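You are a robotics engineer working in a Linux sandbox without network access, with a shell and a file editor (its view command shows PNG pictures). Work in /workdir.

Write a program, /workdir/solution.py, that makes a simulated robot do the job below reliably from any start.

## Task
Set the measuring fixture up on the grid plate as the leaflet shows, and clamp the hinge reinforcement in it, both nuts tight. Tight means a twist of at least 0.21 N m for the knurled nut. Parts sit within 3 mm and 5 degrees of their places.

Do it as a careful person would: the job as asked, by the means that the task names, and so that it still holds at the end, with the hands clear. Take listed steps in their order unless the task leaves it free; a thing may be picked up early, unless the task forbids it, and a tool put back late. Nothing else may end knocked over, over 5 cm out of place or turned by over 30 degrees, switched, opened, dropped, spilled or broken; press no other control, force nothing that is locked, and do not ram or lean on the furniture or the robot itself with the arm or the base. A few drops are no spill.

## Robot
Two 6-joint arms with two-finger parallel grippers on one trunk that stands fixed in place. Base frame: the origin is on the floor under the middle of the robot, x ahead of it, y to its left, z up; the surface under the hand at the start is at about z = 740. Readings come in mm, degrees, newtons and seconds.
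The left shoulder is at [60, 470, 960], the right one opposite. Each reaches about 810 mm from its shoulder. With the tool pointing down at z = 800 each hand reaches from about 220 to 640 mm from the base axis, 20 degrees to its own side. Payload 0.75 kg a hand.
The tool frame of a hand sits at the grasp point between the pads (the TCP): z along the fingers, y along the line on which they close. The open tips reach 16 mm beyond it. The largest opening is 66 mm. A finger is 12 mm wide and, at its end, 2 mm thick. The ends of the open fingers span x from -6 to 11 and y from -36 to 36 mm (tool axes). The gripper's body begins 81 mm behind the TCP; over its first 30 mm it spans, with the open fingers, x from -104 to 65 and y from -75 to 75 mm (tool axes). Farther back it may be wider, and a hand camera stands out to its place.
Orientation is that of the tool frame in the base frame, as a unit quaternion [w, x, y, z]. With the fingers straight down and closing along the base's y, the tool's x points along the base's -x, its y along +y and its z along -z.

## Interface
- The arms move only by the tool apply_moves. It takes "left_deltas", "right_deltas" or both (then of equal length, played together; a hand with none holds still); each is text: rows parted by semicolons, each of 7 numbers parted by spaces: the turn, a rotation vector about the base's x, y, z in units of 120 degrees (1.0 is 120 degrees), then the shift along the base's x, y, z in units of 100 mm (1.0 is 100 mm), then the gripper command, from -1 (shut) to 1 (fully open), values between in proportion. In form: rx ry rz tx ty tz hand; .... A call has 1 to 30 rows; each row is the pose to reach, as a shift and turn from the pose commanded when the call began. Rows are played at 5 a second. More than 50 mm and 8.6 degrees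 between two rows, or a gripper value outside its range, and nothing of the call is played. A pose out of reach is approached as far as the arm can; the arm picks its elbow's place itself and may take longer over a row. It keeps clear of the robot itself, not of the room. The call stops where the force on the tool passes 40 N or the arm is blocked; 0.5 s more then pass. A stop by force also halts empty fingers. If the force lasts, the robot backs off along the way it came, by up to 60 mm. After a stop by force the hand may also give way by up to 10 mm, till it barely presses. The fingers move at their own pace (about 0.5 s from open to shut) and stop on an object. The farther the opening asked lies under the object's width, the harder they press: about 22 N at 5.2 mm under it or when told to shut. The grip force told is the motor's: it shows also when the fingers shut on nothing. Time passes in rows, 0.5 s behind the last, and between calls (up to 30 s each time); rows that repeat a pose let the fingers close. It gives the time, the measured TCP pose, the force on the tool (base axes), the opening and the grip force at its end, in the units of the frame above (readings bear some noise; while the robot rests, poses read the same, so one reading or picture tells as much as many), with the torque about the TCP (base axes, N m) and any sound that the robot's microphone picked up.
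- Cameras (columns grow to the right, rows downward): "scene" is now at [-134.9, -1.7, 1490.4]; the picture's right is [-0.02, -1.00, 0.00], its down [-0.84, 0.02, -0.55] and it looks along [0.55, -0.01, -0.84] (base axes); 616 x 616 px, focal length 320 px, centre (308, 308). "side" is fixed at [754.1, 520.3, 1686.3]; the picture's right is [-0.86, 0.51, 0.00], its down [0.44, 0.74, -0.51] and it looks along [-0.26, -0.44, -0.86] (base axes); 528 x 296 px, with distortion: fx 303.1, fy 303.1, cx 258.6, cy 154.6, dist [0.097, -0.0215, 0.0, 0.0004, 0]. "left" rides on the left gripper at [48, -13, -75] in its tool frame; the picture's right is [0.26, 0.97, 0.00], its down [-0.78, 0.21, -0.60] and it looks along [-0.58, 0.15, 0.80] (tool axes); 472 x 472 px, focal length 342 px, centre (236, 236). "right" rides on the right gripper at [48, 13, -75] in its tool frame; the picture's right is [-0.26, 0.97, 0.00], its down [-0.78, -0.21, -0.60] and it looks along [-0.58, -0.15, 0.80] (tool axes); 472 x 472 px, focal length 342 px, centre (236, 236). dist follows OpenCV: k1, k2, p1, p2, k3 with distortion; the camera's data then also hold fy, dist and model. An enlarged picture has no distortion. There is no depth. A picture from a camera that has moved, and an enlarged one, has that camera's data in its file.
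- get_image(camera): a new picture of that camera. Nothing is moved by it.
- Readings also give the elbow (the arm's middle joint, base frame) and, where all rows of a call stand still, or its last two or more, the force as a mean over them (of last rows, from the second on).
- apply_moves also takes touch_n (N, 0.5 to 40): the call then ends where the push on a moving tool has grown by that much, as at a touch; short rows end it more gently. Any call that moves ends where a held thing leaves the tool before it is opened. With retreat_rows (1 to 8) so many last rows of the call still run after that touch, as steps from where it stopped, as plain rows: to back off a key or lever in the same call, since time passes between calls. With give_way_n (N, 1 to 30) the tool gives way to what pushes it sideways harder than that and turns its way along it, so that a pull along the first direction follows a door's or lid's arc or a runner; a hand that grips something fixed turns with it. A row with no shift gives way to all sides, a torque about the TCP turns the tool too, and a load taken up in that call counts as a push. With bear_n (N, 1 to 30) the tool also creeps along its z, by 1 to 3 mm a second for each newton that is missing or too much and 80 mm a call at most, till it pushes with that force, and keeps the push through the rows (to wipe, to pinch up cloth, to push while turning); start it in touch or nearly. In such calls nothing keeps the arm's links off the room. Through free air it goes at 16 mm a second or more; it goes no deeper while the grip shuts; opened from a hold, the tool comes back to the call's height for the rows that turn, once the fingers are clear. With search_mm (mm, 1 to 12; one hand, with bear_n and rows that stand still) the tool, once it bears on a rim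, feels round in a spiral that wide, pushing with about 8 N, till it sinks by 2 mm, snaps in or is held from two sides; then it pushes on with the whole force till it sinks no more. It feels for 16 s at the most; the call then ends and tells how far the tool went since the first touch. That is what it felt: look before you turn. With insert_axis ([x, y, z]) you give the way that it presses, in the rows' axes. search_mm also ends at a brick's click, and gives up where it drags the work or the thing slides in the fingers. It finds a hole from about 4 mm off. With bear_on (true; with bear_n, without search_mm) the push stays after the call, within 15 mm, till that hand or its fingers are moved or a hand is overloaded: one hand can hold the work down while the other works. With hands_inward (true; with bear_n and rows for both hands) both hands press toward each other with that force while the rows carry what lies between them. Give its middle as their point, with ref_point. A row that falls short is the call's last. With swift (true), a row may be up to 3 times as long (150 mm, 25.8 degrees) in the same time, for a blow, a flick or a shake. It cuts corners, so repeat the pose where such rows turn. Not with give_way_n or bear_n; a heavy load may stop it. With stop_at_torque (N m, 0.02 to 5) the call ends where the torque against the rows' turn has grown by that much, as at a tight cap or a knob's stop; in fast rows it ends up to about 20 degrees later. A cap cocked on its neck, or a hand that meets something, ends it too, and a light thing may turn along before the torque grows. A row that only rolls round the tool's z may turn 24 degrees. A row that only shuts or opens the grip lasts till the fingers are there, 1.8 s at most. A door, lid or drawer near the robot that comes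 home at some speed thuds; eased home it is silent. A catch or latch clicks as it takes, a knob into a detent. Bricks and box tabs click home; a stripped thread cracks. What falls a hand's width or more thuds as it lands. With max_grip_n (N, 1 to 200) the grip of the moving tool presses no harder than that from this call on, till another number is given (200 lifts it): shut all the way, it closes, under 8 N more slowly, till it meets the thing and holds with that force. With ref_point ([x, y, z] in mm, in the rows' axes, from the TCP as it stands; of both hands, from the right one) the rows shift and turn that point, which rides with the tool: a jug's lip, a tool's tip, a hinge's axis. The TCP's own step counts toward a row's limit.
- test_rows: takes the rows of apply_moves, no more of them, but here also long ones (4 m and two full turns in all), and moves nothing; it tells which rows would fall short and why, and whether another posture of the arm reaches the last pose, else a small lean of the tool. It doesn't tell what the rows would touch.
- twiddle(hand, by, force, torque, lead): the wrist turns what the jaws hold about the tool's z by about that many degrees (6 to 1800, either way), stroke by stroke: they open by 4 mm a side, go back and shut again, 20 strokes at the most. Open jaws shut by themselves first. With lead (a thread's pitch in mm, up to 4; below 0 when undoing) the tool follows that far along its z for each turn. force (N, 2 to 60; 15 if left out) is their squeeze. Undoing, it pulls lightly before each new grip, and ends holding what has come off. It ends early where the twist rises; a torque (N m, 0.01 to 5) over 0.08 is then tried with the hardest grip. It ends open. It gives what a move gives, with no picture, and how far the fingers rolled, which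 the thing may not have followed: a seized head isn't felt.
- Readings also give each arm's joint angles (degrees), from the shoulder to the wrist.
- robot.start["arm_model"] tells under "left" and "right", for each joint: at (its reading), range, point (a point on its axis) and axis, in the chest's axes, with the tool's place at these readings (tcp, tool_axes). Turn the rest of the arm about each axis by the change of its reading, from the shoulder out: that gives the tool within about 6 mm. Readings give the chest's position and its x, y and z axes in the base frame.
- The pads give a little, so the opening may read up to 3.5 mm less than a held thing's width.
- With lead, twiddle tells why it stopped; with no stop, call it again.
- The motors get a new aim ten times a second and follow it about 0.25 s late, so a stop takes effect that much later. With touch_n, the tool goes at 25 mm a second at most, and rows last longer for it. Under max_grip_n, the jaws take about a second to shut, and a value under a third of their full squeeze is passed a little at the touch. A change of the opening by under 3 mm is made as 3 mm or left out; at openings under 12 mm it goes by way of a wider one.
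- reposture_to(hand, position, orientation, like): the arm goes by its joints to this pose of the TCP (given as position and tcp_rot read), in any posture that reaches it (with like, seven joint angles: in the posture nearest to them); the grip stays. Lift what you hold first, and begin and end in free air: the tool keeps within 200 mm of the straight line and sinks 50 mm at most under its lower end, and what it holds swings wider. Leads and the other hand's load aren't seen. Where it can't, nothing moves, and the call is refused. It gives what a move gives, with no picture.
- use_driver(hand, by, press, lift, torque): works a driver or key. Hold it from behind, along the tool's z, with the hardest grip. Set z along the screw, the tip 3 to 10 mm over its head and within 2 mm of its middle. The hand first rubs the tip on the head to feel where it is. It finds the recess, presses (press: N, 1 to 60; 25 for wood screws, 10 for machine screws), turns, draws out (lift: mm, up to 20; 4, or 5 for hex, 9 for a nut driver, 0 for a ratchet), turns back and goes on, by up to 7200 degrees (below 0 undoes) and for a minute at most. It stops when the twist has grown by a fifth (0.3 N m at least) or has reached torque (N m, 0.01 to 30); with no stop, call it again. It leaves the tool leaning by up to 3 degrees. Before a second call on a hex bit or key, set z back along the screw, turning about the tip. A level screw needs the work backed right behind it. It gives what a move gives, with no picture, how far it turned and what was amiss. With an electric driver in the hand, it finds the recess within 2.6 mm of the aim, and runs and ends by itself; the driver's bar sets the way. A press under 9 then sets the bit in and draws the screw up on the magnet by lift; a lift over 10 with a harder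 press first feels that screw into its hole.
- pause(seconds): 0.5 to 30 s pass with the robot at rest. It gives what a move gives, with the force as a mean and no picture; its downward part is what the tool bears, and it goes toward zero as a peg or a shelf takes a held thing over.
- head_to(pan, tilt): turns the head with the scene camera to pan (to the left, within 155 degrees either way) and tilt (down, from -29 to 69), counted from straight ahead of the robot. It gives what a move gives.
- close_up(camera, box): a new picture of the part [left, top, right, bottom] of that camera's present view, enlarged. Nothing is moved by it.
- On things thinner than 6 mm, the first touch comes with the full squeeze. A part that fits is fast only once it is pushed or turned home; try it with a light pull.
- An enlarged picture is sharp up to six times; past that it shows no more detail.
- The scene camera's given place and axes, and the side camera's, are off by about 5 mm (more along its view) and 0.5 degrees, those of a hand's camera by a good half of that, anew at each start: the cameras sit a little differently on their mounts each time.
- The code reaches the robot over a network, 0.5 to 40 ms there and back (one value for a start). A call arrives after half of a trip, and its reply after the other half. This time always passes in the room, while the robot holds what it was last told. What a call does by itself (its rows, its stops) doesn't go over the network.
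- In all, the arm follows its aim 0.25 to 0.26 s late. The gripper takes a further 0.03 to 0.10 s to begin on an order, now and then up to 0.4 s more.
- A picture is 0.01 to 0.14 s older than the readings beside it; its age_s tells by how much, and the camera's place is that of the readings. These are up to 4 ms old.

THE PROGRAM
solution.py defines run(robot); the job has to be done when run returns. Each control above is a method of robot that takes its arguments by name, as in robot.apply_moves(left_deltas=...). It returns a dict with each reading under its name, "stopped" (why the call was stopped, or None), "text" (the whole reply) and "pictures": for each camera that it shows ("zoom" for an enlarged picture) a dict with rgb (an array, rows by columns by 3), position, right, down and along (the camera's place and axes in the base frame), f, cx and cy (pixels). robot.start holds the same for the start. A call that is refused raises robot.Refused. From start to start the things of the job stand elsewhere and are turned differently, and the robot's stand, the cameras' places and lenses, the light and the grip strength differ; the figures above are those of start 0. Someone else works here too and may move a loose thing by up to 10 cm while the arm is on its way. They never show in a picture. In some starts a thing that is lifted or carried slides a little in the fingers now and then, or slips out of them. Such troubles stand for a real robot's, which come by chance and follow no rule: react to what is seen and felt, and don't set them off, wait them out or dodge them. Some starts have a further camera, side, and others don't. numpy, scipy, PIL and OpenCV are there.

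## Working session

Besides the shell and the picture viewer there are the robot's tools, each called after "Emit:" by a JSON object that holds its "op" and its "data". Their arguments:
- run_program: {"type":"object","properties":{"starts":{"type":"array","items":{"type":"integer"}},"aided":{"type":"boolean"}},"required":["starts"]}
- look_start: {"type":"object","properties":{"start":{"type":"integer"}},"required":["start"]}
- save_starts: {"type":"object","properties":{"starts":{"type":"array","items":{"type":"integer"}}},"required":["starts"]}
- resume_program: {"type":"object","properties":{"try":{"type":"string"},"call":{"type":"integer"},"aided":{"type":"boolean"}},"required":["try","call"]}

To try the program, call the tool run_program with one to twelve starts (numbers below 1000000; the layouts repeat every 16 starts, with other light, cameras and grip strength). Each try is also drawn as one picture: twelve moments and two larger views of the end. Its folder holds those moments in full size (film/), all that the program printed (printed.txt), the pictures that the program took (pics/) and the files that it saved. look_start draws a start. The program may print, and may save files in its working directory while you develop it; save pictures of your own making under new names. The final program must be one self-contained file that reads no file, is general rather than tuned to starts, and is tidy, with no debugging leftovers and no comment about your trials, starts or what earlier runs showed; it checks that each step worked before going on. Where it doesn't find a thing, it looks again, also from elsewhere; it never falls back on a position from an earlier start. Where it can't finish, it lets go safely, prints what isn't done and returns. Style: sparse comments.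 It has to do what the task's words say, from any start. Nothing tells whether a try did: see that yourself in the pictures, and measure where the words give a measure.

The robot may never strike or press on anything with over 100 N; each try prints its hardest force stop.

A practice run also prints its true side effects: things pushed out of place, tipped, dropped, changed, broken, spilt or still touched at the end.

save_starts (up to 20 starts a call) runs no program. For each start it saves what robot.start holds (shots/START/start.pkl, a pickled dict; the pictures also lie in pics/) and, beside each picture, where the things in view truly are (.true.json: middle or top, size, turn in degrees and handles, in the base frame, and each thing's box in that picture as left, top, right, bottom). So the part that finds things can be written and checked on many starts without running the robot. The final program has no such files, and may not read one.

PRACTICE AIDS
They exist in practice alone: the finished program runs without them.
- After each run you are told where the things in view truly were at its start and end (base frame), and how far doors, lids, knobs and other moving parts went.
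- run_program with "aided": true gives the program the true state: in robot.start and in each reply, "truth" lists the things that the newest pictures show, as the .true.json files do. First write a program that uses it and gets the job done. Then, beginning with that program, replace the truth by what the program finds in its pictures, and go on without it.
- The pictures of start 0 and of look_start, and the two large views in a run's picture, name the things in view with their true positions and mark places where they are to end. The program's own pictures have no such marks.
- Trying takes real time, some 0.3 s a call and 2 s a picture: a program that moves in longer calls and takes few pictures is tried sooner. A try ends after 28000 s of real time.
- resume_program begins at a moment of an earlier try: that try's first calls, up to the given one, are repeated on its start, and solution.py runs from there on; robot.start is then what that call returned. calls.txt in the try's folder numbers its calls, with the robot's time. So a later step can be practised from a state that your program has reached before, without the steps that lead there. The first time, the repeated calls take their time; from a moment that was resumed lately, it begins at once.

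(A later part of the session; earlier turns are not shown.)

```bash
cd /workdir; cat src/c_arm.py; cat src/h_cell.py
```

```text
# ---------------------------------------------------------------- moving the soft arms

LIMITS = np.array([[-165, 165], [-98, 66], [38, 170], [-165, 165], [9, 120], [-168, 168]], float)
PLAY = np.array([0.12, 0.54, 0.38, 0.08, 0.17, 0.1])
SAG = np.array([0, -0.198, -0.1, -1, -0.5, 0])
OPEN = 66.0


class Trouble(Exception):
    """A step did not go as planned."""


class Surprise(Trouble):
    """A closer look calls for a new plan."""


def within_limits(q):
    return ((q >= LIMITS[:, 0]) & (q <= LIMITS[:, 1])).all(-1)


def strain(q):
    """How awkward a posture is; endless beyond the limits."""
    elbow, roll, pitch, spin = np.moveaxis(q[..., 2:], -1, 0)
    cost = ((np.maximum(68 - elbow, 0) / 14) ** 2 + (np.maximum(30 - pitch, 0) / 16) ** 2
            + (np.maximum(pitch - 95, 0) / 25) ** 2 + (roll / 90) ** 2 + (spin / 140) ** 2)
    return np.where(within_limits(q), cost, np.inf)


def joint_line(hand, start, goal, step=40.0):
    """Joint angles from start to goal, eased in and out, about step mm a row at most."""
    probe = [fk(hand, start + (goal - start) * t) for t in np.linspace(0, 1, 7)]
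    length = max(max(norm(b.p - a.p), 5.4 * norm(turn_of(b.R @ a.R.T))) for a, b in zip(probe, probe[1:]))
    count = int(np.ceil(max(6 * length, 4 * abs(goal - start).max(), 1) / step))
    paces = np.r_[0.5, np.ones(count - 1), 0.5] if count > 1 else np.ones(1)
    return [start + (goal - start) * t for t in np.cumsum(paces) / paces.sum()]


class Arm:
    """One arm. Its commands lead the wanted joint angles by the joints' friction and sag."""

    def __init__(self, rig, hand):
        self.rig, self.hand = rig, hand
        self.opening, self.setbacks = OPEN, []
        self.read(rig.robot.start)
        self.aim, self.adrift = fk(hand, self.q), True

    def read(self, reply):
        self.q = read_joints(reply, self.hand)
        self.gap = float(reply[self.hand + "_finger_gap"])
        self.squeeze = float(reply[self.hand + "_grasp_force"])
        self.force, self.moment = (np.array(reply[self.hand + name]) for name in ("_wrist_force", "_moment"))

    @property
    def tool(self):
        return self.rig.calibration.tool(self.hand, self.q)

    def joints(self, pose):
        q = self.rig.calibration.joints(self.hand, pose)
        return q if within_limits(q) else None

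    def misgivings(self, p, R):
        """A cost for tool poses like those at which something went wrong."""
        return sum(2.5 * (norm(p - pose.p) < 50) * np.exp(((R * pose.R).sum((-1, -2)) - 3) / 0.1) for pose in self.setbacks)

    def lead(self, q, way):
        torques = gravity_torques(self.hand, q)
        return q + SAG * torques + way * (PLAY + [0, 0.088 * torques[1], 0, 0, 0, 0])

    def anchor(self, q=None):
        """Goes by the joints to q, which also makes the commanded pose known again."""
        q = self.lead(self.q if q is None else q, 0)
        self.aim, self.adrift = fk(self.hand, q), False
        x, y, z, w = Rotation.from_matrix(self.aim.R).as_quat()
        self.rig.call("reposture_to", hand=self.hand, position=self.aim.p.tolist(),
                      orientation=[float(w), float(x), float(y), float(z)], like=np.insert(q, 2, 0).tolist())

    def send(self, poses, openings=None, **options):
        """Plays commanded poses as rows; returns why the robot stopped, or None."""
        rows = list(zip(poses, openings or [self.opening] * len(poses)))
        for batch in (rows[k:k + 30] for k in range(0, len(rows), 30)):
            text = "; ".join(" ".join(f"{v:.6f}" for v in (*turn_of(pose.R @ self.aim.R.T) / 120,
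                                                           *(pose.p - self.aim.p) / 100, 2 * opening / OPEN - 1))
                             for pose, opening in batch)
            reply = self.rig.call("apply_moves", **{self.hand + "_deltas": text}, **options)
            self.aim = batch[-1][0]
            if reply["stopped"] or "out of reach" in reply["text"]:
                self.adrift = True
                trace("STOP out of reach", self.q) if not reply["stopped"] else None  # dev
                return reply["stopped"] or "out of reach"
        return None

    def follow(self, path, **options):
        """Goes through these joint angles; returns why the robot stopped, or None."""
        if self.adrift:
            self.anchor()
        poses, at, way = [self.aim], self.q, np.zeros(6)
        for q in path:
            moving = abs(q - at) > 0.03
            way, at = np.where(moving, np.sign(q - at), way), np.where(moving, q, at)
            last, pose = poses[-1], fk(self.hand, self.lead(q, way))
            spin = turn_of(pose.R @ last.R.T)
            count = max(1, int(np.ceil(max(norm(pose.p - last.p) / 49, norm(spin) / 8.4))))
            poses += [Pose(last.p + (pose.p - last.p) * t, turn(spin * t) @ last.R) for t in np.arange(1, count + 1) / count]
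        return self.send(poses[1:], **options)

    def line(self, goal, step=12.0):
        """Joint angles along the straight way of the tool to the goal."""
        start = self.tool
        spin = turn_of(goal.R @ start.R.T)
        count = int(np.ceil(max(norm(goal.p - start.p), 4 * norm(spin), 0.1) / step))
        path = [self.joints(Pose(start.p + (goal.p - start.p) * t, turn(spin * t) @ start.R))
                for t in np.arange(1, count + 1) / count]
        if any(q is None for q in path):
            raise Trouble("the %s hand cannot reach" % self.hand)
        return path

    def glide(self, goal, step=12.0):
        if self.follow(self.line(goal, step)):
            raise Trouble("the %s hand was stopped" % self.hand)

    def shift(self, by, step=4.0):
        """Moves the command without a turn, which the arm follows most truly."""
        count = max(1, int(np.ceil(norm(by) / step)))
        if self.send([self.aim.shifted(by * t) for t in np.arange(1, count + 1) / count]):
            raise Trouble("the %s hand was stopped" % self.hand)

    def settle(self, goal, point, way, within=0.7):
        """Comes to the goal along a way, and anew until a point of the tool lies true across that way."""
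        bias = np.zeros(3)
        for attempt in range(6):
            self.glide(goal.shifted(bias - 9 * way), 8)
            self.glide(goal.shifted(bias), 3)
            miss = across(goal(point) - self.tool(point), way)
            trace("settle", miss)  # dev
            if norm(miss) < within + 0.12 * attempt:
                break
            bias += 0.6 * miss

    def advance(self, point, goal, way, press=3.0):
        """Takes a point of the tool along a way as far as the goal, unless the command runs press mm ahead.

        Returns the way left and that lead."""
        lead = 0.0
        for _ in range(12):
            ahead = (goal - self.tool(point)) @ way
            if ahead < 0.6 or lead > press:
                break
            step = np.clip(ahead, 1.1, 4.5)
            self.shift(step * way, 2.3)
            lead = max(0.0, lead + step - ahead + (goal - self.tool(point)) @ way)
        return (goal - self.tool(point)) @ way, lead

    def grip(self, *openings):
        """Takes the jaws through these openings."""
        openings = [min(opening, OPEN) for opening in openings + openings[-1:]]
        self.opening = openings[-1]
        self.send([self.aim] * len(openings), openings)


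class Rig:
    """The robot with its two arms and its cameras."""

    def __init__(self, robot):
        self.robot = robot
        self.calibration = Calibration(Pose())
        self.arms = {hand: Arm(self, hand) for hand in SIDE}
        self.lenses = {name: View(picture) for name, picture in robot.start["pictures"].items()}

    def call(self, name, **arguments):
        try:
            reply = getattr(self.robot, name)(**arguments)
        except self.robot.Refused as refusal:
            raise Trouble("the robot refused: %s" % refusal) from refusal
        if "left_position" in reply:
            for arm in self.arms.values():
                arm.read(reply)
        return reply

    def camera(self, name):
        if name in SIDE:
            return self.arms[name].tool * self.calibration.mount(name)
        return self.lenses[name].pose

    def picture(self, name):
        view = View(self.call("get_image", camera=name)["pictures"][name])
        if name in SIDE:
            view.pose = self.camera(name)
        return view

    def close_up(self, name, points, margin=10.0, most=6.0):
        """An enlarged picture of what lies within margin mm of the points."""
        lens, pose = self.lenses[name], self.camera(name)
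        points = np.reshape(points, (-1, 3))
        uv = lens.project(points, pose)
        extra = margin * lens.f / max(pose.local(points)[:, 2].min(), 30)
        side = lens.size.min()
        half = np.clip(np.ptp(uv, axis=0).max() / 2 + extra, side / most / 2, side / 2)
        if half > 0.45 * side and name in SIDE:
            return self.picture(name)
        middle = np.clip((uv.min(0) + uv.max(0)) / 2 + 0.5, half, lens.size - half)
        reply = self.call("close_up", camera=name, box=np.r_[middle - half, middle + half].tolist())
        view = View(reply["pictures"]["zoom"])
        view.pose = pose
        return view


# ---------------------------------------------------------------- what stands where

PARK = {hand: ik(hand, np.array([250, 520 * side, 1020]), tool_axes(15 * side, 0)) for hand, side in SIDE.items()}


def looking(hand, target, distance, azimuth, elevation, roll=0):
    """The tool's pose at which the hand's camera looks at a target."""
    axes = rz(azimuth) @ ry(elevation) @ np.array([[0.0, 0, 1], [1, 0, 0], [0, 1, 0]]) @ rz(roll)
    return Pose(target - distance * axes[:, 2], axes) * CAMERA[hand].inv()


def calibration_postures(hand, plate, count=9):
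    """Postures as unlike as can be, all with a good view of the plate; the safest comes first."""
    options = []
    for distance, swing, elevation, roll in itertools.product((200, 260, 330), (-45, 0, 45), (35, 55, 75), (-70, 0, 70)):
        pose = looking(hand, plate([-15, 30 * SIDE[hand], 0]), distance, azimuth_from(hand, plate.p) + swing, elevation, roll)
        q = ik(hand, pose.p, pose.R)
        if within_limits(q) and q[2] > 50 and q[4] > 18 and pose(EXTREMES)[:, 2].min() > 875 and pose.p[0] < plate.p[0] + 60:
            options.append((elevation - 0.2 * (abs(roll) + abs(swing)) + 0.01 * distance, q))
    Q = np.array([q for _, q in sorted(options, key=lambda option: -option[0])])
    chosen = [0]
    while len(chosen) < min(count, len(Q)):
        chosen.append(int(np.argmax(norm((Q[:, None] - Q[chosen]) * [3, 2, 2, 1, 1.5, 1]).min(1))))
    order = [chosen.pop(0)]
    while chosen:
        order.append(chosen.pop(int(np.argmin(norm(Q[chosen] - Q[order[-1]])))))
    return Q[order]


def best_view(views, point):
    return max(views, key=lambda view: min(*view.project(point), *(view.size - view.project(point))) / view.f)


class Cell:
    """The things on the table, kept up to date by looking."""

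    def __init__(self, robot):
        self.rig, self.things, self.colours = Rig(robot), [], {}
        self.arms = self.rig.arms

    @property
    def plate(self):
        return self.rig.calibration.plate

    def others(self, *left_out):
        return [thing for thing in self.things if thing not in left_out]

    def go(self, arm, q, load=None, without=()):
        if arm.follow(route(arm, q, self.others(*without), load)):
            raise Trouble("the %s arm was stopped on its way" % arm.hand)

    def park(self):
        for hand, arm in self.arms.items():
            if abs(arm.q - PARK[hand]).max() > 4:
                self.go(arm, PARK[hand])

    def close_up(self, camera, points, margin):
        view = self.rig.close_up(camera, points, margin)
        view.grey, view.table = self.colours[camera]
        view.shade = 0.45 if camera in SIDE else 0.0
        return view

    def find_plate(self):
        for pan, tilt in ((0, 50), (0, 44), (12, 50), (-12, 50)):
            self.rig.call("head_to", pan=pan, tilt=tilt)
            self.rig.lenses["scene"] = self.rig.picture("scene")
            view = self.rig.close_up("scene", box((390, 670), (-330, 330), (PLATE_TOP,)), 0)
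            plate = match_grid(view, np.array([530, 0, PLATE_TOP]), np.arange(-10, 11, 2), 220, 21)[0]
            if plate is not None and self.aim_scene(plate):
                return plate
        raise Trouble("the plate was not found")

    def aim_scene(self, plate):
        """Takes the scene camera's true place and colours from the plate."""
        view = self.rig.close_up("scene", plate(HOLES), 40)
        if sight_plate(view, plate, 40) is None:
            return False
        self.rig.lenses["scene"].pose = view.pose
        self.colours["scene"] = plate_tone(view, plate), table_tone(view, plate)
        return True

    def set_fixtures(self):
        plate = self.plate
        view = self.close_up("scene", plate(box((100, 480), (-330, 330), (-20, 200))), 0)
        self.things = [Thing(PLATE, plate, placed=True), *(Thing(STUD, plate * Pose(top), placed=True) for top in STUDS.values()),
                       locate(LEAFLET, plate * Pose([200, 0, -20]), view, 160, np.arange(-14, 15))]

    def calibrate(self, arm):
        calibration, colours = self.rig.calibration, []
        for q in calibration_postures(arm.hand, self.plate):
            self.go(arm, q)
            view = self.rig.picture(arm.hand)
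            holes = sight_plate(view, self.plate, 70 if len(colours) < 3 else 15)
            if holes is not None and holes.sum() >= 8:
                calibration.add(arm.hand, arm.q, view, holes)
                calibration.solve()
                colours.append((plate_tone(view, self.plate), table_tone(view, self.plate)))
        if len(colours) < 4:
            raise Trouble("the %s camera does not see the plate" % arm.hand)
        self.colours[arm.hand] = np.median(colours, axis=0)
        self.park()

    def prepare(self):
        for hand, arm in self.arms.items():
            arm.anchor(PARK[hand])
        self.rig.calibration.plate = self.find_plate()
        self.set_fixtures()
        for arm in self.arms.values():
            self.calibrate(arm)
        self.aim_scene(self.plate)
        self.set_fixtures()
        view = self.close_up("scene", self.plate(box((-220, 250), (150, 520), (0,))), 0)
        for shape, xy in RACKS.items():
            rough = locate(shape, self.plate * Pose([*xy, -20]), view, 120, np.arange(-30, 31, 3))
            self.things.append(locate(shape, rough.pose, view, 6, np.arange(-3, 4)))
        self.survey()

    def missing(self):
        return [shape for shape, count in PARTS.items() for _ in range(count - sum(t.shape is shape for t in self.things))]

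    def tiles(self):
        return [self.close_up("scene", box((x - 155, x + 155), (y - 160, y + 160), (750,)), 25)
                for x in (330, 640) for y in (-480, -160, 160, 480)]

    def gone(self, thing, view, hiding=()):
        """Whether the view shows that a thing is no longer in its place."""
        known = self.others(thing) + list(hiding)
        if share_shown(thing, view, [other for other in known if other.distance(thing.middle) < 400]) < 0.5:
            return False
        seen = judge(thing.shape, thing.pose, view, known)
        return seen.score < 0.22 or norm(seen.middle - thing.middle) > 9

    def survey(self):
        """Looks over the whole table from the head, and finds what is missing or has moved."""
        views = self.tiles()
        for thing in list(self.things):
            view = best_view(views, thing.middle)
            if thing.shape in PARTS and self.gone(thing, view):
                trace("gone", thing.shape.name, thing.middle)  # dev
                self.things.remove(thing)
        found = discover(views, self.missing(), self.things)
        trace("found", len(found), [(t.shape.name, t.middle, round(t.pose.lean)) for t in found if len(found) < 5])  # dev
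        self.things += found

    def refresh(self):
        """Parks the arms and makes sure that all is where it is believed to be."""
        self.park()
        views = [self.close_up("scene", box((260, 800), (y - 230, y + 230), (750,)), 0) for y in (-400, 0, 400)]
        if self.missing() or any(self.gone(thing, best_view(views, thing.middle))
                                 for thing in self.things if thing.shape in PARTS):
            self.survey()
```

```bash
cd /workdir; cat dev/p1.py dev/pall.sh dev/rec.py dev/x8.py dev/build.py dev/ed.py; sed -n 95,218p src/d_shapes.py
```

```text
from lib import *
import time
def world(L):
    rig,things=layout(L)
    if L==14: [t for t in things if t.shape is PAD and t.pose.p[1]<0][0].pose=Pose([393,-169,760],rx(180)); [t for t in things if t.shape is PIN and t.pose.p[2]>745][0].pose.p[1]-=0
    for t in things: t.depth=PEGS[t.shape] if in_hole(t.shape,t.pose) else 0
    job=Job.__new__(Job); job.cell=Cell.__new__(Cell); job.cell.rig=job.rig=rig; job.cell.things=things; job.cell.arms=rig.arms
    job.reachable,job.strandings=set(),dict.fromkeys(PARTS,0)
    return job
def short(sh): return sh.name.split()[-1 if sh in(PAD,PIN,NUT,SPHERE,FINGER) else 0][:4]
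def simulate(job):
    import lib; out=[]; last=[]; lib.trace=lambda *a,**k:last.append(a)
    for n in range(50):
        if not (steps:=job.open_steps()): break
        step=steps[0]; goal=job.goal(step); t1=time.time()
        try: part,m=job.choose(step,goal)
        except Trouble as e:
            out.append('FAIL-'+short(step.shape)); part=[t for t in job.cell.things if t.loose and t.shape is step.shape][0]; part.pose=goal.seat; part.placed=True; continue
        dt='(%.0fs)'%(time.time()-t1) if time.time()-t1>5 else ''
        if isinstance(m,Push): out.append('PUSH-%s%s%s'%(short(part.shape),m.by[:2].round().astype(int),dt)); part.pose=part.pose.shifted(m.by-8*unit(m.by)); job.reachable.discard(part); continue
        c=last[-1][2]; final=m.stop is goal
        if not final or c>6 or dt: out.append('%s:%.0f%s%d%s%s%s%s'%(short(part.shape),c,m.hand[0].upper(),tilt_of(m.pick),'s' if m.start.skew else '','n' if m.hold.width==10 else '','' if final else '>H' if m.stop.depth else '>T' if m.stop.pose.lean<45 else '>L',dt))
        part.pose=m.stop.seat; part.placed=final; part.depth=m.stop.depth+m.stop.drop; job.reachable.discard(part)
    return n,out
if __name__=='__main__':
  for L in (map(int,sys.argv[1:]) if sys.argv[1:] else LAY):
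    t0=time.time(); n,out=simulate(world(L)); print(L,'%d moves %.0fs'%(n,time.time()-t0),*out,flush=True)
#!/bin/bash
cd /workdir/dev; echo ${@:-0 1 2 4 7 9 10 11 12 13 14 15} | tr ' ' '\n' | OMP_NUM_THREADS=1 OPENBLAS_NUM_THREADS=1 xargs -P2 -n1 timeout 250 python3 p1.py 2>&1 | cut -c1-330 | tail -22
import pickle as _pk, time as _tm, traceback as _tb
np.set_printoptions(precision=2, suppress=True, linewidth=200)
_REC=[]
class _Pk(_pk.Pickler):
    def persistent_id(s,o):
        if isinstance(o,Pose): return ('Pose',o.p.tolist(),o.R.tolist())
def _fmt(x):
    if isinstance(x,(float,np.floating)): return '%.2f'%x
    if isinstance(x,np.ndarray): return '['+' '.join(('%.1f' if abs(v)>=.095 and abs(v)<100 else '%.0f' if abs(v)>=100 else '%.2f')%v for v in x.ravel())+']'
    if isinstance(x,(list,tuple)): return '('+' '.join(_fmt(v) for v in x)+')'
    return str(x)
def trace(*items,view=None,things=()):
    r=_REC[0]; line='%d %.0fs '%(r.n,r.t)+' '.join(_fmt(i) for i in items)
    r.txt.write(line+'\n'); r.txt.flush()
    if view is not None:
        d={k:v for k,v in view.__dict__.items() if k!='rgb'}; d['jpg']=cv2.imencode('.jpg',np.ascontiguousarray(view.rgb),[1,95])[1]
        r.note('view',line,d,[(t.shape.name,t.pose) for t in things])
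class Recorder:
    def __init__(s, robot):
        s._r=robot; s.start=robot.start; s.Refused=robot.Refused; s.f=open('log.pkl','wb'); s.txt=open('trace.txt','w'); s.n=0; s.t=0; s.last=robot.start; s.real=0; s.t0=_tm.time()
        _REC[:]=[s]
    def note(s,*item):
        _Pk(s.f).dump(item); s.f.flush()
    def __getattr__(s,name):
        f=getattr(s._r,name)
        def g(**kw):
            if s.n>2600 or _tm.time()-s.t0>4200: raise SystemError("watchdog")
            t=_tm.time(); r=f(**kw); s.real+=_tm.time()-t; s.n+=1; s.t=r.get('t',s.t)
            if 'left_position' in r: s.last=r
            s.reply=r
            s.note(name,kw,{k:v for k,v in r.items() if k!='pictures'},s.n)
            if r.get('stopped'): trace('STOP',r['stopped'])
            txt=r.get('text','')
            for ln in txt.splitlines():
                if 'sound' in ln.lower() or 'heard' in ln.lower(): trace('SOUND',ln[:150])
            return r
        return g
_SHAPES={s.name:s for s in [*PARTS,*RACKS,PLATE,STUD,LEAFLET]}
class _Ck(_pk.Pickler):
    def persistent_id(s,o):
        if isinstance(o,Shape): return ('shape',o.name)
        if isinstance(o,Recorder): return ('robot',)
        if isinstance(o,type) and o.__module__==Pose.__module__: return ('class',o.__name__)
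        if isinstance(o,np.ndarray) and o.dtype==np.uint8 and o.size>1e4: return ('rgb',)
    def reducer_override(s,o):
        if not isinstance(o,type) and type(o).__module__==Pose.__module__ and hasattr(o,'__dict__') and not callable(o) or isinstance(o,Pose):
            return (object.__new__,(type(o),),o.__dict__)
        return NotImplemented
class _Rk(_pk.Unpickler):
    def persistent_load(s,i): return {'shape':lambda:_SHAPES[i[1]],'robot':lambda:_REC[0],'class':lambda:globals()[i[1]],'rgb':lambda:None}[i[0]]()
def checkpoint(obj):
    n=_REC[0].n; _Ck(open('ck%d.pkl'%n,'wb')).dump(obj); trace('ck',n)
def restore(run,n):
    _REC[0].n=n; return _Rk(open('/workdir/runs/%s/ck%d.pkl'%(run,n),'rb')).load()
def run(robot):
    robot=Recorder(robot); job=Job(robot)
    try:
        job.cell.prepare(); trace('missing',[s.name for s in job.cell.missing()]); job.work()
    except Exception as e:
        trace(_tb.format_exc()[-500:]); print(repr(e))
"""build.py [exp files...]: concatenates src (+ dev extras) into solution.py"""
import sys,glob
s=''.join(open(f).read() for f in sorted(glob.glob('/workdir/src/*.py')))
for f in sys.argv[1:]: s+='\n\n'+open('/workdir/dev/'+f).read()
open('/workdir/solution.py','w').write(s); compile(s,'solution.py','exec'); print(len(s.splitlines()),'lines')
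def sub(f,a,b,c=1):
    f='/workdir/src/'+f; s=open(f).read(); assert a in s,(f,a); open(f,'w').write(s.replace(a,b,c))
def cut(f,a,b,new):
    f='/workdir/src/'+f; s=open(f).read(); i=s.index(a); j=s.index(b,i) if b else len(s); open(f,'w').write(s[:i]+new+s[j:])
        self.ball, self.flanks, self.rims = ball, [], []
        for _, profile in pieces:
            self.flanks += [pair for pair in zip(profile, profile[1:]) if pair[1][1] - pair[0][1] > 1.2]
            runs = unit(np.diff([(0, profile[0][1]), *profile, (0, profile[-1][1])], axis=0))
            for (r, z), pair in zip(profile, zip(runs, runs[1:])):
                points, tangents = along(circle(r, UP * z, 48), self.step)
                faces = [unit(points * [1, 1, 0]) * dz - UP * dr for dr, dz in pair]
                self.rims.append((points, tangents, faces, 0.7 if pair[0] @ pair[1] < 0.3 else 0.15))

    def edges(self, eye):
        lines = []
        for (r0, z0), (r1, z1) in self.flanks:
            cosine = (r0 + (r1 - r0) * (eye[2] - z0) / (z1 - z0)) / np.hypot(eye[0], eye[1])
            for side in (1, -1) if abs(cosine) < 1 else ():
                out = rz(heading(eye) + side * np.degrees(np.arccos(cosine)))[:, 0]
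                lines.append(np.array([out * r0 + UP * z0, out * r1 + UP * z1]))
        if self.ball:
            radius, to_eye = self.ball[0], eye - UP * self.ball[1]
            sine = radius / norm(to_eye)
            rim = circle(radius * np.sqrt(1 - sine ** 2), UP * radius * sine, 48)
            lines.append(rim @ between(UP, unit(to_eye)).T + UP * self.ball[1])
        edges = [(points, runs, np.ones(len(points))) for points, runs in (along(line, self.step) for line in lines)]
        for points, runs, faces, crease in self.rims:
            shown = sum(((eye - points) * face).sum(1) > 0 for face in faces)
            edges.append((points[shown > 0], runs[shown > 0], np.where(shown == 1, 1.0, crease)[shown > 0]))
        return edges + [(points, runs, 0.6 * trust) for points, runs, trust in super().edges(eye)]


def drum(radius, low, high, below=0.0, above=0.0):
    """The profile of a cylinder with chamfered ends."""
    return ([(radius - below, low)] * (below > 0) + [(radius, low + below), (radius, high - above)]
            + [(radius - above, high)] * (above > 0))


def column(name, colour, top):
    return Turned(name, [("grey", drum(5, 0, 14, 1.5)), (colour, drum(11, 14, top, 0, 0.8))], [(4.8, top)])


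def sleeve(name, colour, radius, top, chamfer):
    return Turned(name, [(colour, drum(radius, 0, top, chamfer, chamfer))], [(4.8, top), (4.8, 0)])


def clamp_finger():
    """Its hole is on the z axis, and it points along -x."""
    rims = [np.vstack([circle(11, UP * z, 12, -90, 90), circle(11, (-46, 0, z), 12, 90, 270), [[0, -11, z]]])
            for z in (0, 10)]
    return Shape("clamp finger", [Solid(np.vstack(rims), "orange")], rims + [circle(4.5, UP * z) for z in (0, 10)],
                 bores=[(UP * 10, UP), (UP * 0, -UP)])


def hinge_reinforcement():
    """In the plate's axes when it is in place; z counts from the underside of its low part."""
    bends = [(100, 0), (-25, 0), (-45, 20), (-100, 20)]
    solids = [Solid([(x, y, z + dz) for x in xs for y, z in pair for dz in (0, top)])
              for pair in zip(bends, bends[1:]) for xs, top in (((-43, 43), 2), ((-43, -41), 10))]
    block = [np.vstack([circle(3, (9 * a, 6 + 19 * b, z), 3, start, start + 90)
                        for a, b, start in ((1, 1, 0), (-1, 1, 90), (-1, -1, 180), (1, -1, 270))] + [[[12, 25, z]]])
             for z in (2, 18)]
    lines = [np.array([(x, y, z + dz) for y, z in bends], float) for x, dz in ((43, 0), (43, 2), (-43, 0), (-43, 10))]
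    lines += [np.array([(-43, y, z + dz), (43, y, z + dz)], float) for y, z in bends[::3] for dz in (0, 2)]
    slot = np.vstack([circle(5.3, (-25, -73.5, 22), 12, 0, 180), circle(5.3, (-25, -76.5, 22), 12, 180, 360)])
    lines += block + [slot, circle(5.3, (-25, 75, 2))] + [circle(3.8, (0, y, 18)) for y in (-5, 17)]
    return Shape("hinge reinforcement", solids + [Solid(np.vstack(block), "dark")], lines, 2.0)


def rack(name, xs, ys, border):
    corners = box((-border[0], border[0]), (-border[1], border[1]), (0, 22))
    lines = [loop(*corners[[k, k + 2, k + 6, k + 4]]) for k in (0, 1)]
    holes = box(xs, ys, (22,))
    return Shape(name, [Solid(corners, "black")], lines + [circle(5.8, hole) for hole in holes], 3.0, holes=holes)


GOLD, BLUE = column("gold column", "gold", 44), column("blue column", "blue", 64)
PAD = Turned("rest pad", [("red", drum(4, 0, 10, 1.5)), ("red", drum(9, 10, 20, 0, 0.8))])
PIN = Turned("locating pin", [("grey", drum(4, 0, 10, 1.5)), ("grey", drum(9, 10, 20)),
                              ("grey", [(5, 20), (5, 23), (1.5, 33)])])
SPHERE = Turned("reference sphere", [("black", drum(5, 0, 14, 1.5)), ("black", drum(9, 14, 32, 0, 1)),
                                     ("black", drum(4, 32, 48))], ball=(12.5, 59))
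BLACK_SPACER, WHITE_SPACER = sleeve("black spacer", "black", 10, 42, 0.5), sleeve("white spacer", "white", 10, 62, 0.5)
NUT = Turned("knurled nut", [("brass", drum(9, 0, 4)), ("brass", drum(14, 4, 15.7))], [(5, 15.7), (5, 0)])
FINGER, HINGE = clamp_finger(), hinge_reinforcement()
RACKS = {rack("wide rack", (-30, 30), (-60, 0, 60), (55, 85)): (60, 300),
         rack("narrow rack", (0,), (-75, -25, 25, 75), (20, 95)): (-70, 300)}
LEAFLET = Shape("leaflet", [Solid(np.vstack([box((-3, 160), (-210, 210), (0,)), box((148,), (-210, 210), (260,))]), "white")],
                [loop((-3, -210, 0), (-3, 210, 0), (148, 210, 260), (148, -210, 260))], 8.0)
PARTS = {GOLD: 2, BLUE: 2, PAD: 2, PIN: 2, BLACK_SPACER: 1, WHITE_SPACER: 1, HINGE: 1, FINGER: 2, NUT: 2, SPHERE: 2}
PEGS = {GOLD: 14, BLUE: 14, SPHERE: 14, PAD: 10, PIN: 10}
REVERSIBLE = (BLACK_SPACER, WHITE_SPACER, FINGER)
STUDS = {"left": GRID[3, 1] + UP * 62, "right": GRID[3, 4] + UP * 82}
PLATE = Shape("plate", [Solid(box((-100, 100), (-150, 150), (-20, 0))), Solid(box((-11, 11), (-172, 172), (-20, -8)))],
              step=30.0, holes=HOLES)
BODY = Shape("robot", [Solid(box((0, 192), (-620, 620), (700, 882)))], step=100.0)
STUD = Turned("stud", [("grey", [(4, -82), (4, 0)])])
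JAW = Shape("jaw", [Solid(np.vstack([box((x0, x1), (0, thick), (z,)) for z, x0, x1, thick in (
    (16, -2, 7, 2.5), (-10, -11, 14, 12), (-52, -27, 27, 22), (-72, -22, 22, 22))]))], step=1.7)
PALM = {hand: Shape("palm", [Solid(box((-23, 23), (-75, 75), (-97, -72))), Solid(box((-42, 18), (-38, 38), (-140, -97))),
                             Solid(box((-112, -42), (-24, 24), (-140, -92))),
                             Solid(CAMERA[hand](box((-8.5, 8.5), (-8.5, 8.5), (-17, 0)))),
                             Solid(box((-24, 24), (-24, 24), (-230, -140)))], step=3.6) for hand in SIDE}


@dataclass(eq=False)
class Thing:
    shape: Shape
    pose: Pose
    score: float = 1.0
    placed: bool = False
    depth: float = 0.0

    @property
    def middle(self):
        return self.pose(self.shape.middle)

    @property
    def loose(self):
        return self.shape in PARTS and not self.placed

    def distance(self, points):
        return self.shape.distance(self.pose.local(points))


def jaws(tool, gap):
    mirror = np.diag([1.0, -1, 1])
    return [Thing(JAW, tool * Pose([0, gap / 2, 0])), Thing(JAW, tool * Pose([0, -gap / 2, 0], mirror))]
```

```bash
cd /workdir; cat src/e_fit.py; sed -n 1,218p src/f_find.py
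```

```text
# ---------------------------------------------------------------- fitting shapes to pictures

def chip(view, centre, radius, scale):
    """The part of a view around a point, at no more than scale pixels a mm."""
    has = view.f / max(view.pose.local(centre)[2], 20)
    middle = view.project(centre)
    low = np.clip(middle - 1.25 * radius * has, 0, view.size - 16).astype(int)
    high = np.clip(middle + 1.25 * radius * has, low + 16, view.size).astype(int)
    small = copy.copy(view)
    small.rgb = view.rgb[low[1]:high[1], low[0]:high[0]].astype(np.float32)
    factor = min(1.0, scale / has)
    if factor < 1:
        small.rgb = cv2.resize(small.rgb, None, fx=factor, fy=factor, interpolation=cv2.INTER_AREA)
    small.f, small.centre = view.f * factor, (view.centre - low + 0.5) * factor - 0.5
    small.size, small.scale = np.array(small.rgb.shape[1::-1]), has * factor
    smooth = cv2.GaussianBlur(small.rgb, (0, 0), 0.8)
    small.slopes = [cv2.Sobel(smooth, cv2.CV_32F, 1 - k, k, scale=0.125) for k in (0, 1)]
    gx, gy = small.slopes
    xx, yy, xy = (gx * gx).sum(2), (gy * gy).sum(2), (gx * gy).sum(2)
    small.noise = 2.2 * np.sqrt(np.percentile(xx + yy, 40)) + 0.3
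    small.field = np.dstack([xx - yy, 2 * xy]) / (xx + yy + small.noise ** 2)[..., None]
    return small


def hidden(points, eye, things):
    out = np.zeros(len(points), bool)
    for thing in things:
        out |= thing.shape.blocks(thing.pose.local(points), thing.pose.local(eye), 0.0 if thing.placed else 0.7)
    return out


def outline(shape, pose, view, hiding=()):
    """The edge points that show, their pixels and normals there, and the trust in each."""
    eye = pose.local(view.pose.p)
    points, tangents, trust = (np.concatenate(part) for part in zip(*shape.edges(eye)))
    facing = ~shape.blocks(points, eye)
    points, tangents = pose(points[facing]), tangents[facing] @ pose.R.T
    uv = view.project(points)
    shows = view.inside(uv, 3) & ~hidden(points, view.pose.p, hiding)
    run = unit(view.project(points + 0.1 * tangents) - uv)
    return points[shows], uv[shows], (run[:, ::-1] * [1, -1])[shows], trust[facing][shows]


def doubled(normals):
    return np.column_stack([normals[:, 0] ** 2 - normals[:, 1] ** 2, 2 * normals[:, 0] * normals[:, 1]])


def slide(shape, pose, view, reach, hiding=(), level=True):
    """Shifts a pose by up to reach mm to where its outline best meets the edges: (score, pose)."""
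    _, uv, normals, trust = outline(shape, pose, view, hiding)
    if len(uv) < 20:
        return 0.0, pose
    r = int(reach * view.scale) + 1
    low = uv.min(0).astype(int) - 1
    width, height = uv.max(0).astype(int) - low + 3
    template = np.zeros((height, width, 2), np.float32)
    np.add.at(template, tuple((np.round(uv).astype(int) - low).T[::-1]), doubled(normals) * trust[:, None] / trust.sum())
    field = np.pad(view.field, ((r, r), (r, r), (0, 0)))[low[1]:low[1] + height + 2 * r, low[0]:low[0] + width + 2 * r]
    _, score, _, shift = cv2.minMaxLoc(cv2.matchTemplate(np.ascontiguousarray(field), template, cv2.TM_CCORR))
    middle = pose(shape.middle)
    pixel = view.project(middle) + shift - r
    to = view.on_level(pixel, middle[2]) if level else view.pose.p + view.rays(pixel) * view.pose.local(middle)[2]
    return score, pose.shifted(to - middle)


def nearest_edges(view, uv, normals, reach):
    """How far along each normal the nearest good edge lies (pixels), and how good it is."""
    steps = np.arange(-reach - 1, reach + 1.01, 0.5)
    places = uv[:, None] + normals[:, None] * steps[:, None]
    gx, gy = (sample(slope, places) for slope in view.slopes)
    across = norm(gx * normals[:, None, :1] + gy * normals[:, None, 1:])
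    clear = across ** 2 / ((gx ** 2 + gy ** 2).sum(2) + view.noise ** 2)
    peak = (across[:, 1:-1] >= across[:, :-2]) & (across[:, 1:-1] >= across[:, 2:])
    merit = peak * (clear ** 3 * across ** 0.3 * np.exp(-(steps / reach) ** 2))[:, 1:-1]
    rows, k = np.arange(len(uv)), merit.argmax(1) + 1
    a, b, c = (across[rows, k + d] for d in (-1, 0, 1))
    offsets = steps[k] + 0.25 * np.clip((c - a) / np.maximum(2 * b - a - c, 1e-6), -1, 1)
    return offsets, np.clip(2.5 * clear[rows, k] - 1, 0, 1) * (merit.max(1) > 0)


def refine(shape, pose, views, spread, hiding=(), prior=None, axes=np.eye(3), pivot=None):
    """Fits a pose to the views' edges; spread is the prior's doubt along and about the axes.

    Returns the pose, the share of the outline that meets an edge, and the fit's covariance."""
    prior, spread = prior or pose, np.array(spread, float)
    pivot = shape.middle if pivot is None else pivot
    for reach in (2.0, 1.4, 1.0, 0.7, 0.5, 0.5):
        x = np.r_[(pose(pivot) - prior(pivot)) @ axes, turn_of(pose.R @ prior.R.T) @ axes]
        H, g, met = np.diag(spread ** -2), -x / spread ** 2, []
        for view in views:
            points, uv, normals, trust = outline(shape, pose, view, hiding)
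            if len(uv) < 12:
                continue
            offsets, good = nearest_edges(view, uv, normals, max(1.5, round(reach * view.scale)))
            local = view.pose.local(points)
            push = np.column_stack([normals, -(normals * local[:, :2]).sum(1) / local[:, 2]])
            push = (push * view.f / local[:, 2:]) @ view.pose.R.T
            J = np.hstack([push @ axes, np.radians(np.cross(points - pose(pivot), push)) @ axes])
            doubt = 0.35 + 0.05 * view.scale
            soft = max(doubt, 0.5 * (reach - 0.4) * view.scale)
            weights = trust * good / (2 * doubt * (1 + (offsets / soft) ** 2)) ** 2
            H, g = H + J.T @ (weights[:, None] * J), g + J.T @ (weights * offsets)
            met.append([trust @ (good * np.exp(-(offsets / (2.2 * doubt)) ** 2)), trust.sum()])
        if not met:
            return pose, 0.0, np.diag(spread ** 2)
        step = np.linalg.solve(H, g)
        pose = pose.turned(turn(axes @ step[3:]), pose(pivot)).shifted(axes @ step[:3])
    return pose, np.divide(*np.sum(met, axis=0)), np.linalg.inv(H)


# ---------------------------------------------------------------- finding things

# Log colour against the plate's grey (red over green, blue over green, brightness), and its scatter.
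TONES = {"gold": ((0.2, -0.85, -0.75), (0.08, 0.2, 0.4)), "brass": ((0.2, -0.87, -0.75), (0.08, 0.2, 0.45)),
         "red": ((0.88, -0.2, -0.95), (0.22, 0.1, 0.42)), "blue": ((-0.43, 0.37, -0.85), (0.13, 0.16, 0.4)),
         "orange": ((0.62, -0.9, -0.58), (0.15, 0.3, 0.33)), "black": ((-0.07, -0.14, -1.62), (0.09, 0.11, 0.35)),
         "white": ((0, -0.09, 0), (0.035, 0.06, 0.26)), "grey": ((-0.04, -0.06, -0.28), (0.06, 0.08, 0.25)),
         "dark": ((0, -0.04, -0.7), (0.04, 0.06, 0.22))}
TELLING = {GOLD: ["gold"], BLUE: ["blue"], PAD: ["red"], PIN: ["grey"], BLACK_SPACER: ["black"], WHITE_SPACER: ["white"],
           HINGE: ["dark", "grey"], FINGER: ["orange"], NUT: ["brass"], SPHERE: ["black", "white"]}


def tones(rgb):
    logs = np.log(np.asarray(rgb, np.float32) + 6)
    return np.stack([logs[..., 0] - logs[..., 1], logs[..., 2] - logs[..., 1], logs.mean(-1)], -1)


def plate_tone(view, plate):
    uv = view.project(plate(GRID[:3, 1:].reshape(-1, 3) + [25, 25, 0]))
    return np.median(tones(sample(view.rgb, uv[None]))[0][view.inside(uv)], axis=0)


def table_tone(view, plate):
    """The table's colour against the plate's."""
    uv = view.project(plate(box(np.arange(-130, 140, 20), (-195, -185, -175, 175, 185, 195), (-20,))))
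    return np.median(tones(sample(view.rgb, uv[None]))[0][view.inside(uv)], axis=0) - plate_tone(view, plate)


def likeness(tone, colour, shade=0.0):
    """From 0 to 1; a tone may be darker by shade at no cost."""
    mean, scatter = TONES[colour]
    miss = tone - mean
    miss[..., 2] += np.clip(-miss[..., 2], 0, shade)
    return 1 / (1 + (norm(miss / scatter) / 2.4) ** 8)


def colour_match(shape, pose, view, hiding=()):
    """How well the view has the shape's colours where this pose puts them, from 0 to 1."""
    points = pose(shape.patches)
    uv = view.project(points)
    shows = (~shape.blocks(shape.skin, pose.local(view.pose.p)) & view.inside(uv)
             & ~hidden(points, view.pose.p, hiding))
    tone = tones(sample(view.rgb, uv[None]))[0] - view.grey
    picks = [(colour, shows & (shape.colours == colour)) for colour in TELLING.get(shape, shape.colours[:1])]
    return min([np.percentile(likeness(tone[pick], colour, view.shade), 40)
                for colour, pick in picks if pick.sum() > 3] or [0])


def bores_show(shape, pose, view, hiding=()):
    """1 if the bores that face the camera stand out from the faces around them, down to 0.5."""
    marks = [1.0]
    for mouth, out in shape.bores:
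        if unit(pose.local(view.pose.p) - mouth) @ out > 0.3 and not hidden(pose([mouth + out]), view.pose.p, hiding)[0]:
            inner, outer = (tones(sample(view.rgb, view.project(pose(circle(r, mouth)))[None]))[0] for r in (2.5, 7.5))
            marks.append(np.clip(np.percentile(norm(inner - np.median(outer, axis=0)), 70) / 0.4, 0, 1))
    return 0.5 + 0.5 * min(marks)


def resting(shape, R, xy, level):
    """The pose with these axes in which the shape rests on a level, its middle over xy."""
    return Pose([*(np.asarray(xy)[:2] - (R @ shape.middle)[:2]), level - (shape.corners @ R[2]).min()], R)


def lying(shape):
    return ry(85.6 if shape is SPHERE else 90)


def stances(shape):
    """The ways in which a part can rest on a flat top."""
    if shape is HINGE:
        return [rz(yaw) for yaw in range(0, 360, 6)]
    if shape is FINGER:
        return [rz(yaw) @ R for yaw in range(0, 360, 10) for R in (np.eye(3), rx(90))]
    ends = [np.eye(3)] + [rx(180)] * (shape in (GOLD, BLUE, PAD, NUT))
    return ends + [rz(yaw) @ lying(shape) for yaw in range(0, 180 if shape in REVERSIBLE else 360, 12)]


def level_under(point, things):
    """The height of the plate, rack or table under a point."""
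    bases = [thing for thing in things if len(thing.shape.holes) and thing.distance(np.r_[point[:2], TABLE + 16]) < 0]
    return max([TABLE] + [thing.pose.p[2] + thing.shape.height for thing in bases])


def paint(mask, view, thing, grow, value):
    for solid in thing.shape.solids:
        points = thing.pose(solid.corners)
        if view.pose.local(points)[:, 2].min() > 5:
            hull = cv2.convexHull(view.project(points).round().astype(np.int32))
            cv2.fillConvexPoly(mask, hull, value)
            cv2.polylines(mask, [hull], True, value, max(1, int(2 * grow)))


def seeds(view, shapes, known):
    """Pixels at which something of a shape's colour stands out that no known thing accounts for."""
    scale = view.f / max(norm(view.on_level(view.size / 2, TABLE) - view.pose.p), 100)
    factor = min(1.0, 0.7 / scale)
    small = copy.copy(view)
    small.rgb = cv2.resize(view.rgb, None, fx=factor, fy=factor, interpolation=cv2.INTER_AREA)
    small.f, small.centre, scale = view.f * factor, (view.centre + 0.5) * factor - 0.5, scale * factor
    tone = cv2.GaussianBlur(tones(small.rgb), (0, 0), 0.7)
    floor = small.on_level(np.dstack(np.meshgrid(np.arange(tone.shape[1]), np.arange(tone.shape[0]))), TABLE)
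    free = ((floor[..., 0] > 205) & (floor[..., 0] < 930) & (abs(floor[..., 1]) < 740)).astype(np.uint8)
    tops = np.zeros_like(free)
    for thing in known:
        paint(free, small, thing, 2.5 * scale, 0)
    for thing in known:
        if len(thing.shape.holes):
            corners = thing.shape.solids[0].corners
            rim = thing.pose(corners[corners[:, 2] == thing.shape.height] * [0.96, 0.97, 1])
            cv2.fillConvexPoly(tops, cv2.convexHull(small.project(rim).round().astype(np.int32)), 1)
            for hole in thing.pose(thing.shape.holes):
                cv2.fillConvexPoly(tops, small.project(circle(7, hole)).round().astype(np.int32), 0)
    for thing in known:
        if not len(thing.shape.holes):
            paint(tops, small, thing, 2.5 * scale, 0)
    ground = tones(cv2.medianBlur(small.rgb, int(45 * scale) | 1))
    unlike = norm((tone - view.grey - view.table) / [0.04, 0.05, 0.5])
    bare = cv2.erode((unlike < 1).astype(np.uint8), np.ones((7, 7)))
    table = np.zeros_like(free)
    if bare.any():
        cv2.fillConvexPoly(table, cv2.convexHull(cv2.findNonZero(bare)), 1)
    odd = np.clip(unlike - 1, 0, 1) * free * table + np.clip(norm((tone - ground) / [0.06, 0.08, 0.07]) - 1, 0, 1) * tops
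    for shape in shapes:
        blobs = cv2.GaussianBlur((odd * likeness(tone - view.grey, TELLING[shape][0])).astype(np.float32), (0, 0), 6 * scale)
        peaks = (blobs == cv2.dilate(blobs, np.ones((int(24 * scale) | 1,) * 2))) & (blobs > 0.2)
        for row, col in np.argwhere(peaks):
            yield shape, (np.array([col, row]) + 0.5) / factor - 0.5, blobs[row, col]


def judge(shape, pose, view, known, spread=(5, 5, 0.3, 0.2, 0.2, 5)):
    """Sharpens a pose in a view, and rates it by edges and colour."""
    if isinstance(shape, Turned) and 45 < pose.lean < 135:
        spread = (*spread[:5], 8)
    part = chip(view, pose(shape.middle), shape.size + 6, 2.5 if shape.size > 60 else 5)
    near = [thing for thing in known if norm(thing.middle - pose(shape.middle)) < thing.shape.size + shape.size + 150]
    pose, score, _ = refine(shape, pose, [part], spread, near)
    score *= colour_match(shape, pose, part, near) * bores_show(shape, pose, part, near)
    return Thing(shape, pose, score, depth=PEGS[shape] if in_hole(shape, pose) else 0)


def key_point(shape):
    return shape.skin[shape.colours == TELLING[shape][0]].mean(0)


def explain(shape, pixel, view, known):
    """The best pose of a shape whose key point shows at about this pixel."""
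    key = key_point(shape)
    centre = view.on_level(pixel, PLATE_TOP)
    near = [thing for thing in known if thing.distance(centre) < shape.size + 70]
    part, found = chip(view, centre, 1.3 * shape.size + 25, 1.0 if shape is HINGE else 1.6), []
    for level, R in itertools.product({TABLE, level_under(view.on_level(pixel, PLATE_TOP + 12), near)}, stances(shape)):
        pose = resting(shape, R, centre, level)
        pose = pose.shifted(view.on_level(pixel, pose(key)[2]) - pose(key))
        score, pose = slide(shape, pose, part, 10 + 0.15 * shape.size, near)
        if abs(level_under(pose(shape.middle), near) - level) < 1:
            found.append((score, pose))
    for hole in np.vstack([thing.pose(thing.shape.holes) for thing in known]) if shape in PEGS else ():
        pose = Pose(hole - UP * PEGS[shape])
        if norm(view.on_level(pixel, pose(key)[2]) - pose(key)) < 20:
            score, pose = slide(shape, pose, part, 2, near)
            found.append((score + 0.1, pose))
    found = [(score * bores_show(shape, pose, part) * (1 if pose.lean < 5 else 0.85), pose) for score, pose in found]
    best = [(score, pose) for score, pose in sorted(found, key=lambda item: -item[0])[:12]
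            if in_hole(shape, pose) or not any(overlaps(Thing(shape, pose), other, 5) for other in near)][:4]
    if shape is HINGE:
        best = [max((slide(shape, pose.nudged([0, 0, 0, 0, 0, yaw]), part, 5, near) for yaw in range(-4, 5)),
                    key=lambda item: item[0]) for _, pose in best[:2]]
    rated = [judge(shape, pose, view, known) for score, pose in best if score > 0.7 * best[0][0] > 0.12]
    return max(rated, key=lambda thing: thing.score - 0.08 * (thing.pose.lean > 5), default=Thing(shape, Pose(), 0.0))


def in_hole(shape, pose):
    return shape in PEGS and pose.lean < 8 and abs(pose.p[2] + PEGS[shape] - PLATE_TOP - 1) < 3


def overlaps(a, b, depth=2.5):
    return (norm(a.middle - b.middle) < a.shape.size + b.shape.size
            and min(a.distance(b.pose(b.shape.skin)).min(), b.distance(a.pose(a.shape.skin)).min()) < -depth)


def discover(views, wanted, known, least=0.33):
    """Finds the wanted shapes (a list with repeats) among the known things."""
    wanted, found, rated = list(wanted), [], []
    starts = [(*seed, view) for view in views for seed in seeds(view, set(wanted), known)]
    for shape, pixel, _, view in sorted(starts, key=lambda start: (-start[0].size, -start[2])):
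        point, sure = view.on_level(pixel, TABLE), [thing for thing, _ in rated if thing.score > 0.55]
        margins = {v: min(*v.project(point), *(v.size - v.project(point))) / v.f for v in views}
        if (margins[view] > 0.5 * max(margins.values()) and not hidden(point[None], view.pose.p, sure)[0]
                and sum(thing.shape is shape and thing.score > 0.62 for thing in sure) < wanted.count(shape)):
            rated.append((explain(shape, pixel, view, known), view))
    while rated:
        thing, view = rated.pop(int(np.argmax([thing.score * thing.shape.size ** 0.1 for thing, _ in rated])))
        if thing.score < least or thing.shape not in wanted or any(overlaps(thing, other) for other in found):
            continue
        thing.score = min(thing.score, judge(thing.shape, thing.pose, view, known + found).score + 0.1)
        if thing.score >= least and share_shown(thing, view, known + found) > 0.3:
            found.append(thing)
            wanted.remove(thing.shape)
    return found


def share_shown(thing, view, hiding):
    """The share of a thing's outline that lies in the view and that nothing hides."""
    whole = thing.shape.edges(thing.pose.local(view.pose.p))
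    points = np.vstack([part[0] for part in whole])
    points = thing.pose(points[~thing.shape.blocks(points, thing.pose.local(view.pose.p))])
    return np.mean(view.inside(view.project(points), 3) & ~hidden(points, view.pose.p, hiding))


def locate(shape, near, view, reach, yaws):
    """Finds a big thing that stands within reach of a pose."""
    part = chip(view, near(shape.middle), shape.size + reach, 1.0)
    tried = [slide(shape, near * Pose(R=rz(yaw)), part, reach) for yaw in yaws]
    pose = max(tried, key=lambda item: item[0])[1]
    pose, score, _ = refine(shape, pose, [part], (10, 10, 0.3, 0.1, 0.1, 3))
    return Thing(shape, pose, score)
```

```bash
cd /workdir; cat dev/maps.py | head -12; cd dev; python3 maps.py 14 15; ls ../tmp | head -30; ls ../runs | tail -8; ls ../shots | head -30
```

```text
from p1 import *
COL={GOLD:(200,160,0),BLUE:(0,80,220),PAD:(230,0,0),PIN:(90,90,90),SPHERE:(170,0,200),NUT:(0,170,0),FINGER:(255,120,0),HINGE:(0,190,190),BLACK_SPACER:(0,0,0),WHITE_SPACER:(255,150,200)}
def draw(things,title='',k=.42):
    im=np.full((int(700*k),int(1400*k),3),255,np.uint8); f=lambda P:np.round(np.column_stack([(700-P[:,1])*k,(880-P[:,0])*k])).astype(np.int32)
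    for s in SHOULDER.values():
        for r in (545,720): cv2.circle(im,tuple(int(v) for v in f(s[None])[0]),int(r*k),(215,215,215),1)
    for t in sorted(things,key=lambda t:(t.shape in PARTS,t.pose.p[2])):
        for s in t.shape.solids:
            h=cv2.convexHull(f(t.pose(s.corners))); c=COL.get(t.shape,(150,150,150))
            cv2.fillConvexPoly(im,h,c) if t.shape in PARTS and (t.shape is not HINGE or s.colour=='dark') else cv2.polylines(im,[h],True,c)
    return label(im,title)
if __name__=='__main__': save('a.png',grid([draw(world(int(L)).cell.things,L) for L in sys.argv[1:]],2))
a.png
all.png
b.png
cal5.pkl
cal7.pkl
cal9.pkl
chips.pkl
layouts.pkl
o1
o2
021_start12
022_start0
022_start12
022_start13
022_start7
023_start13
024_start13
025_start7
0
1
10
11
12
13
14
15
2
3
4
5
6
7
8
9
```

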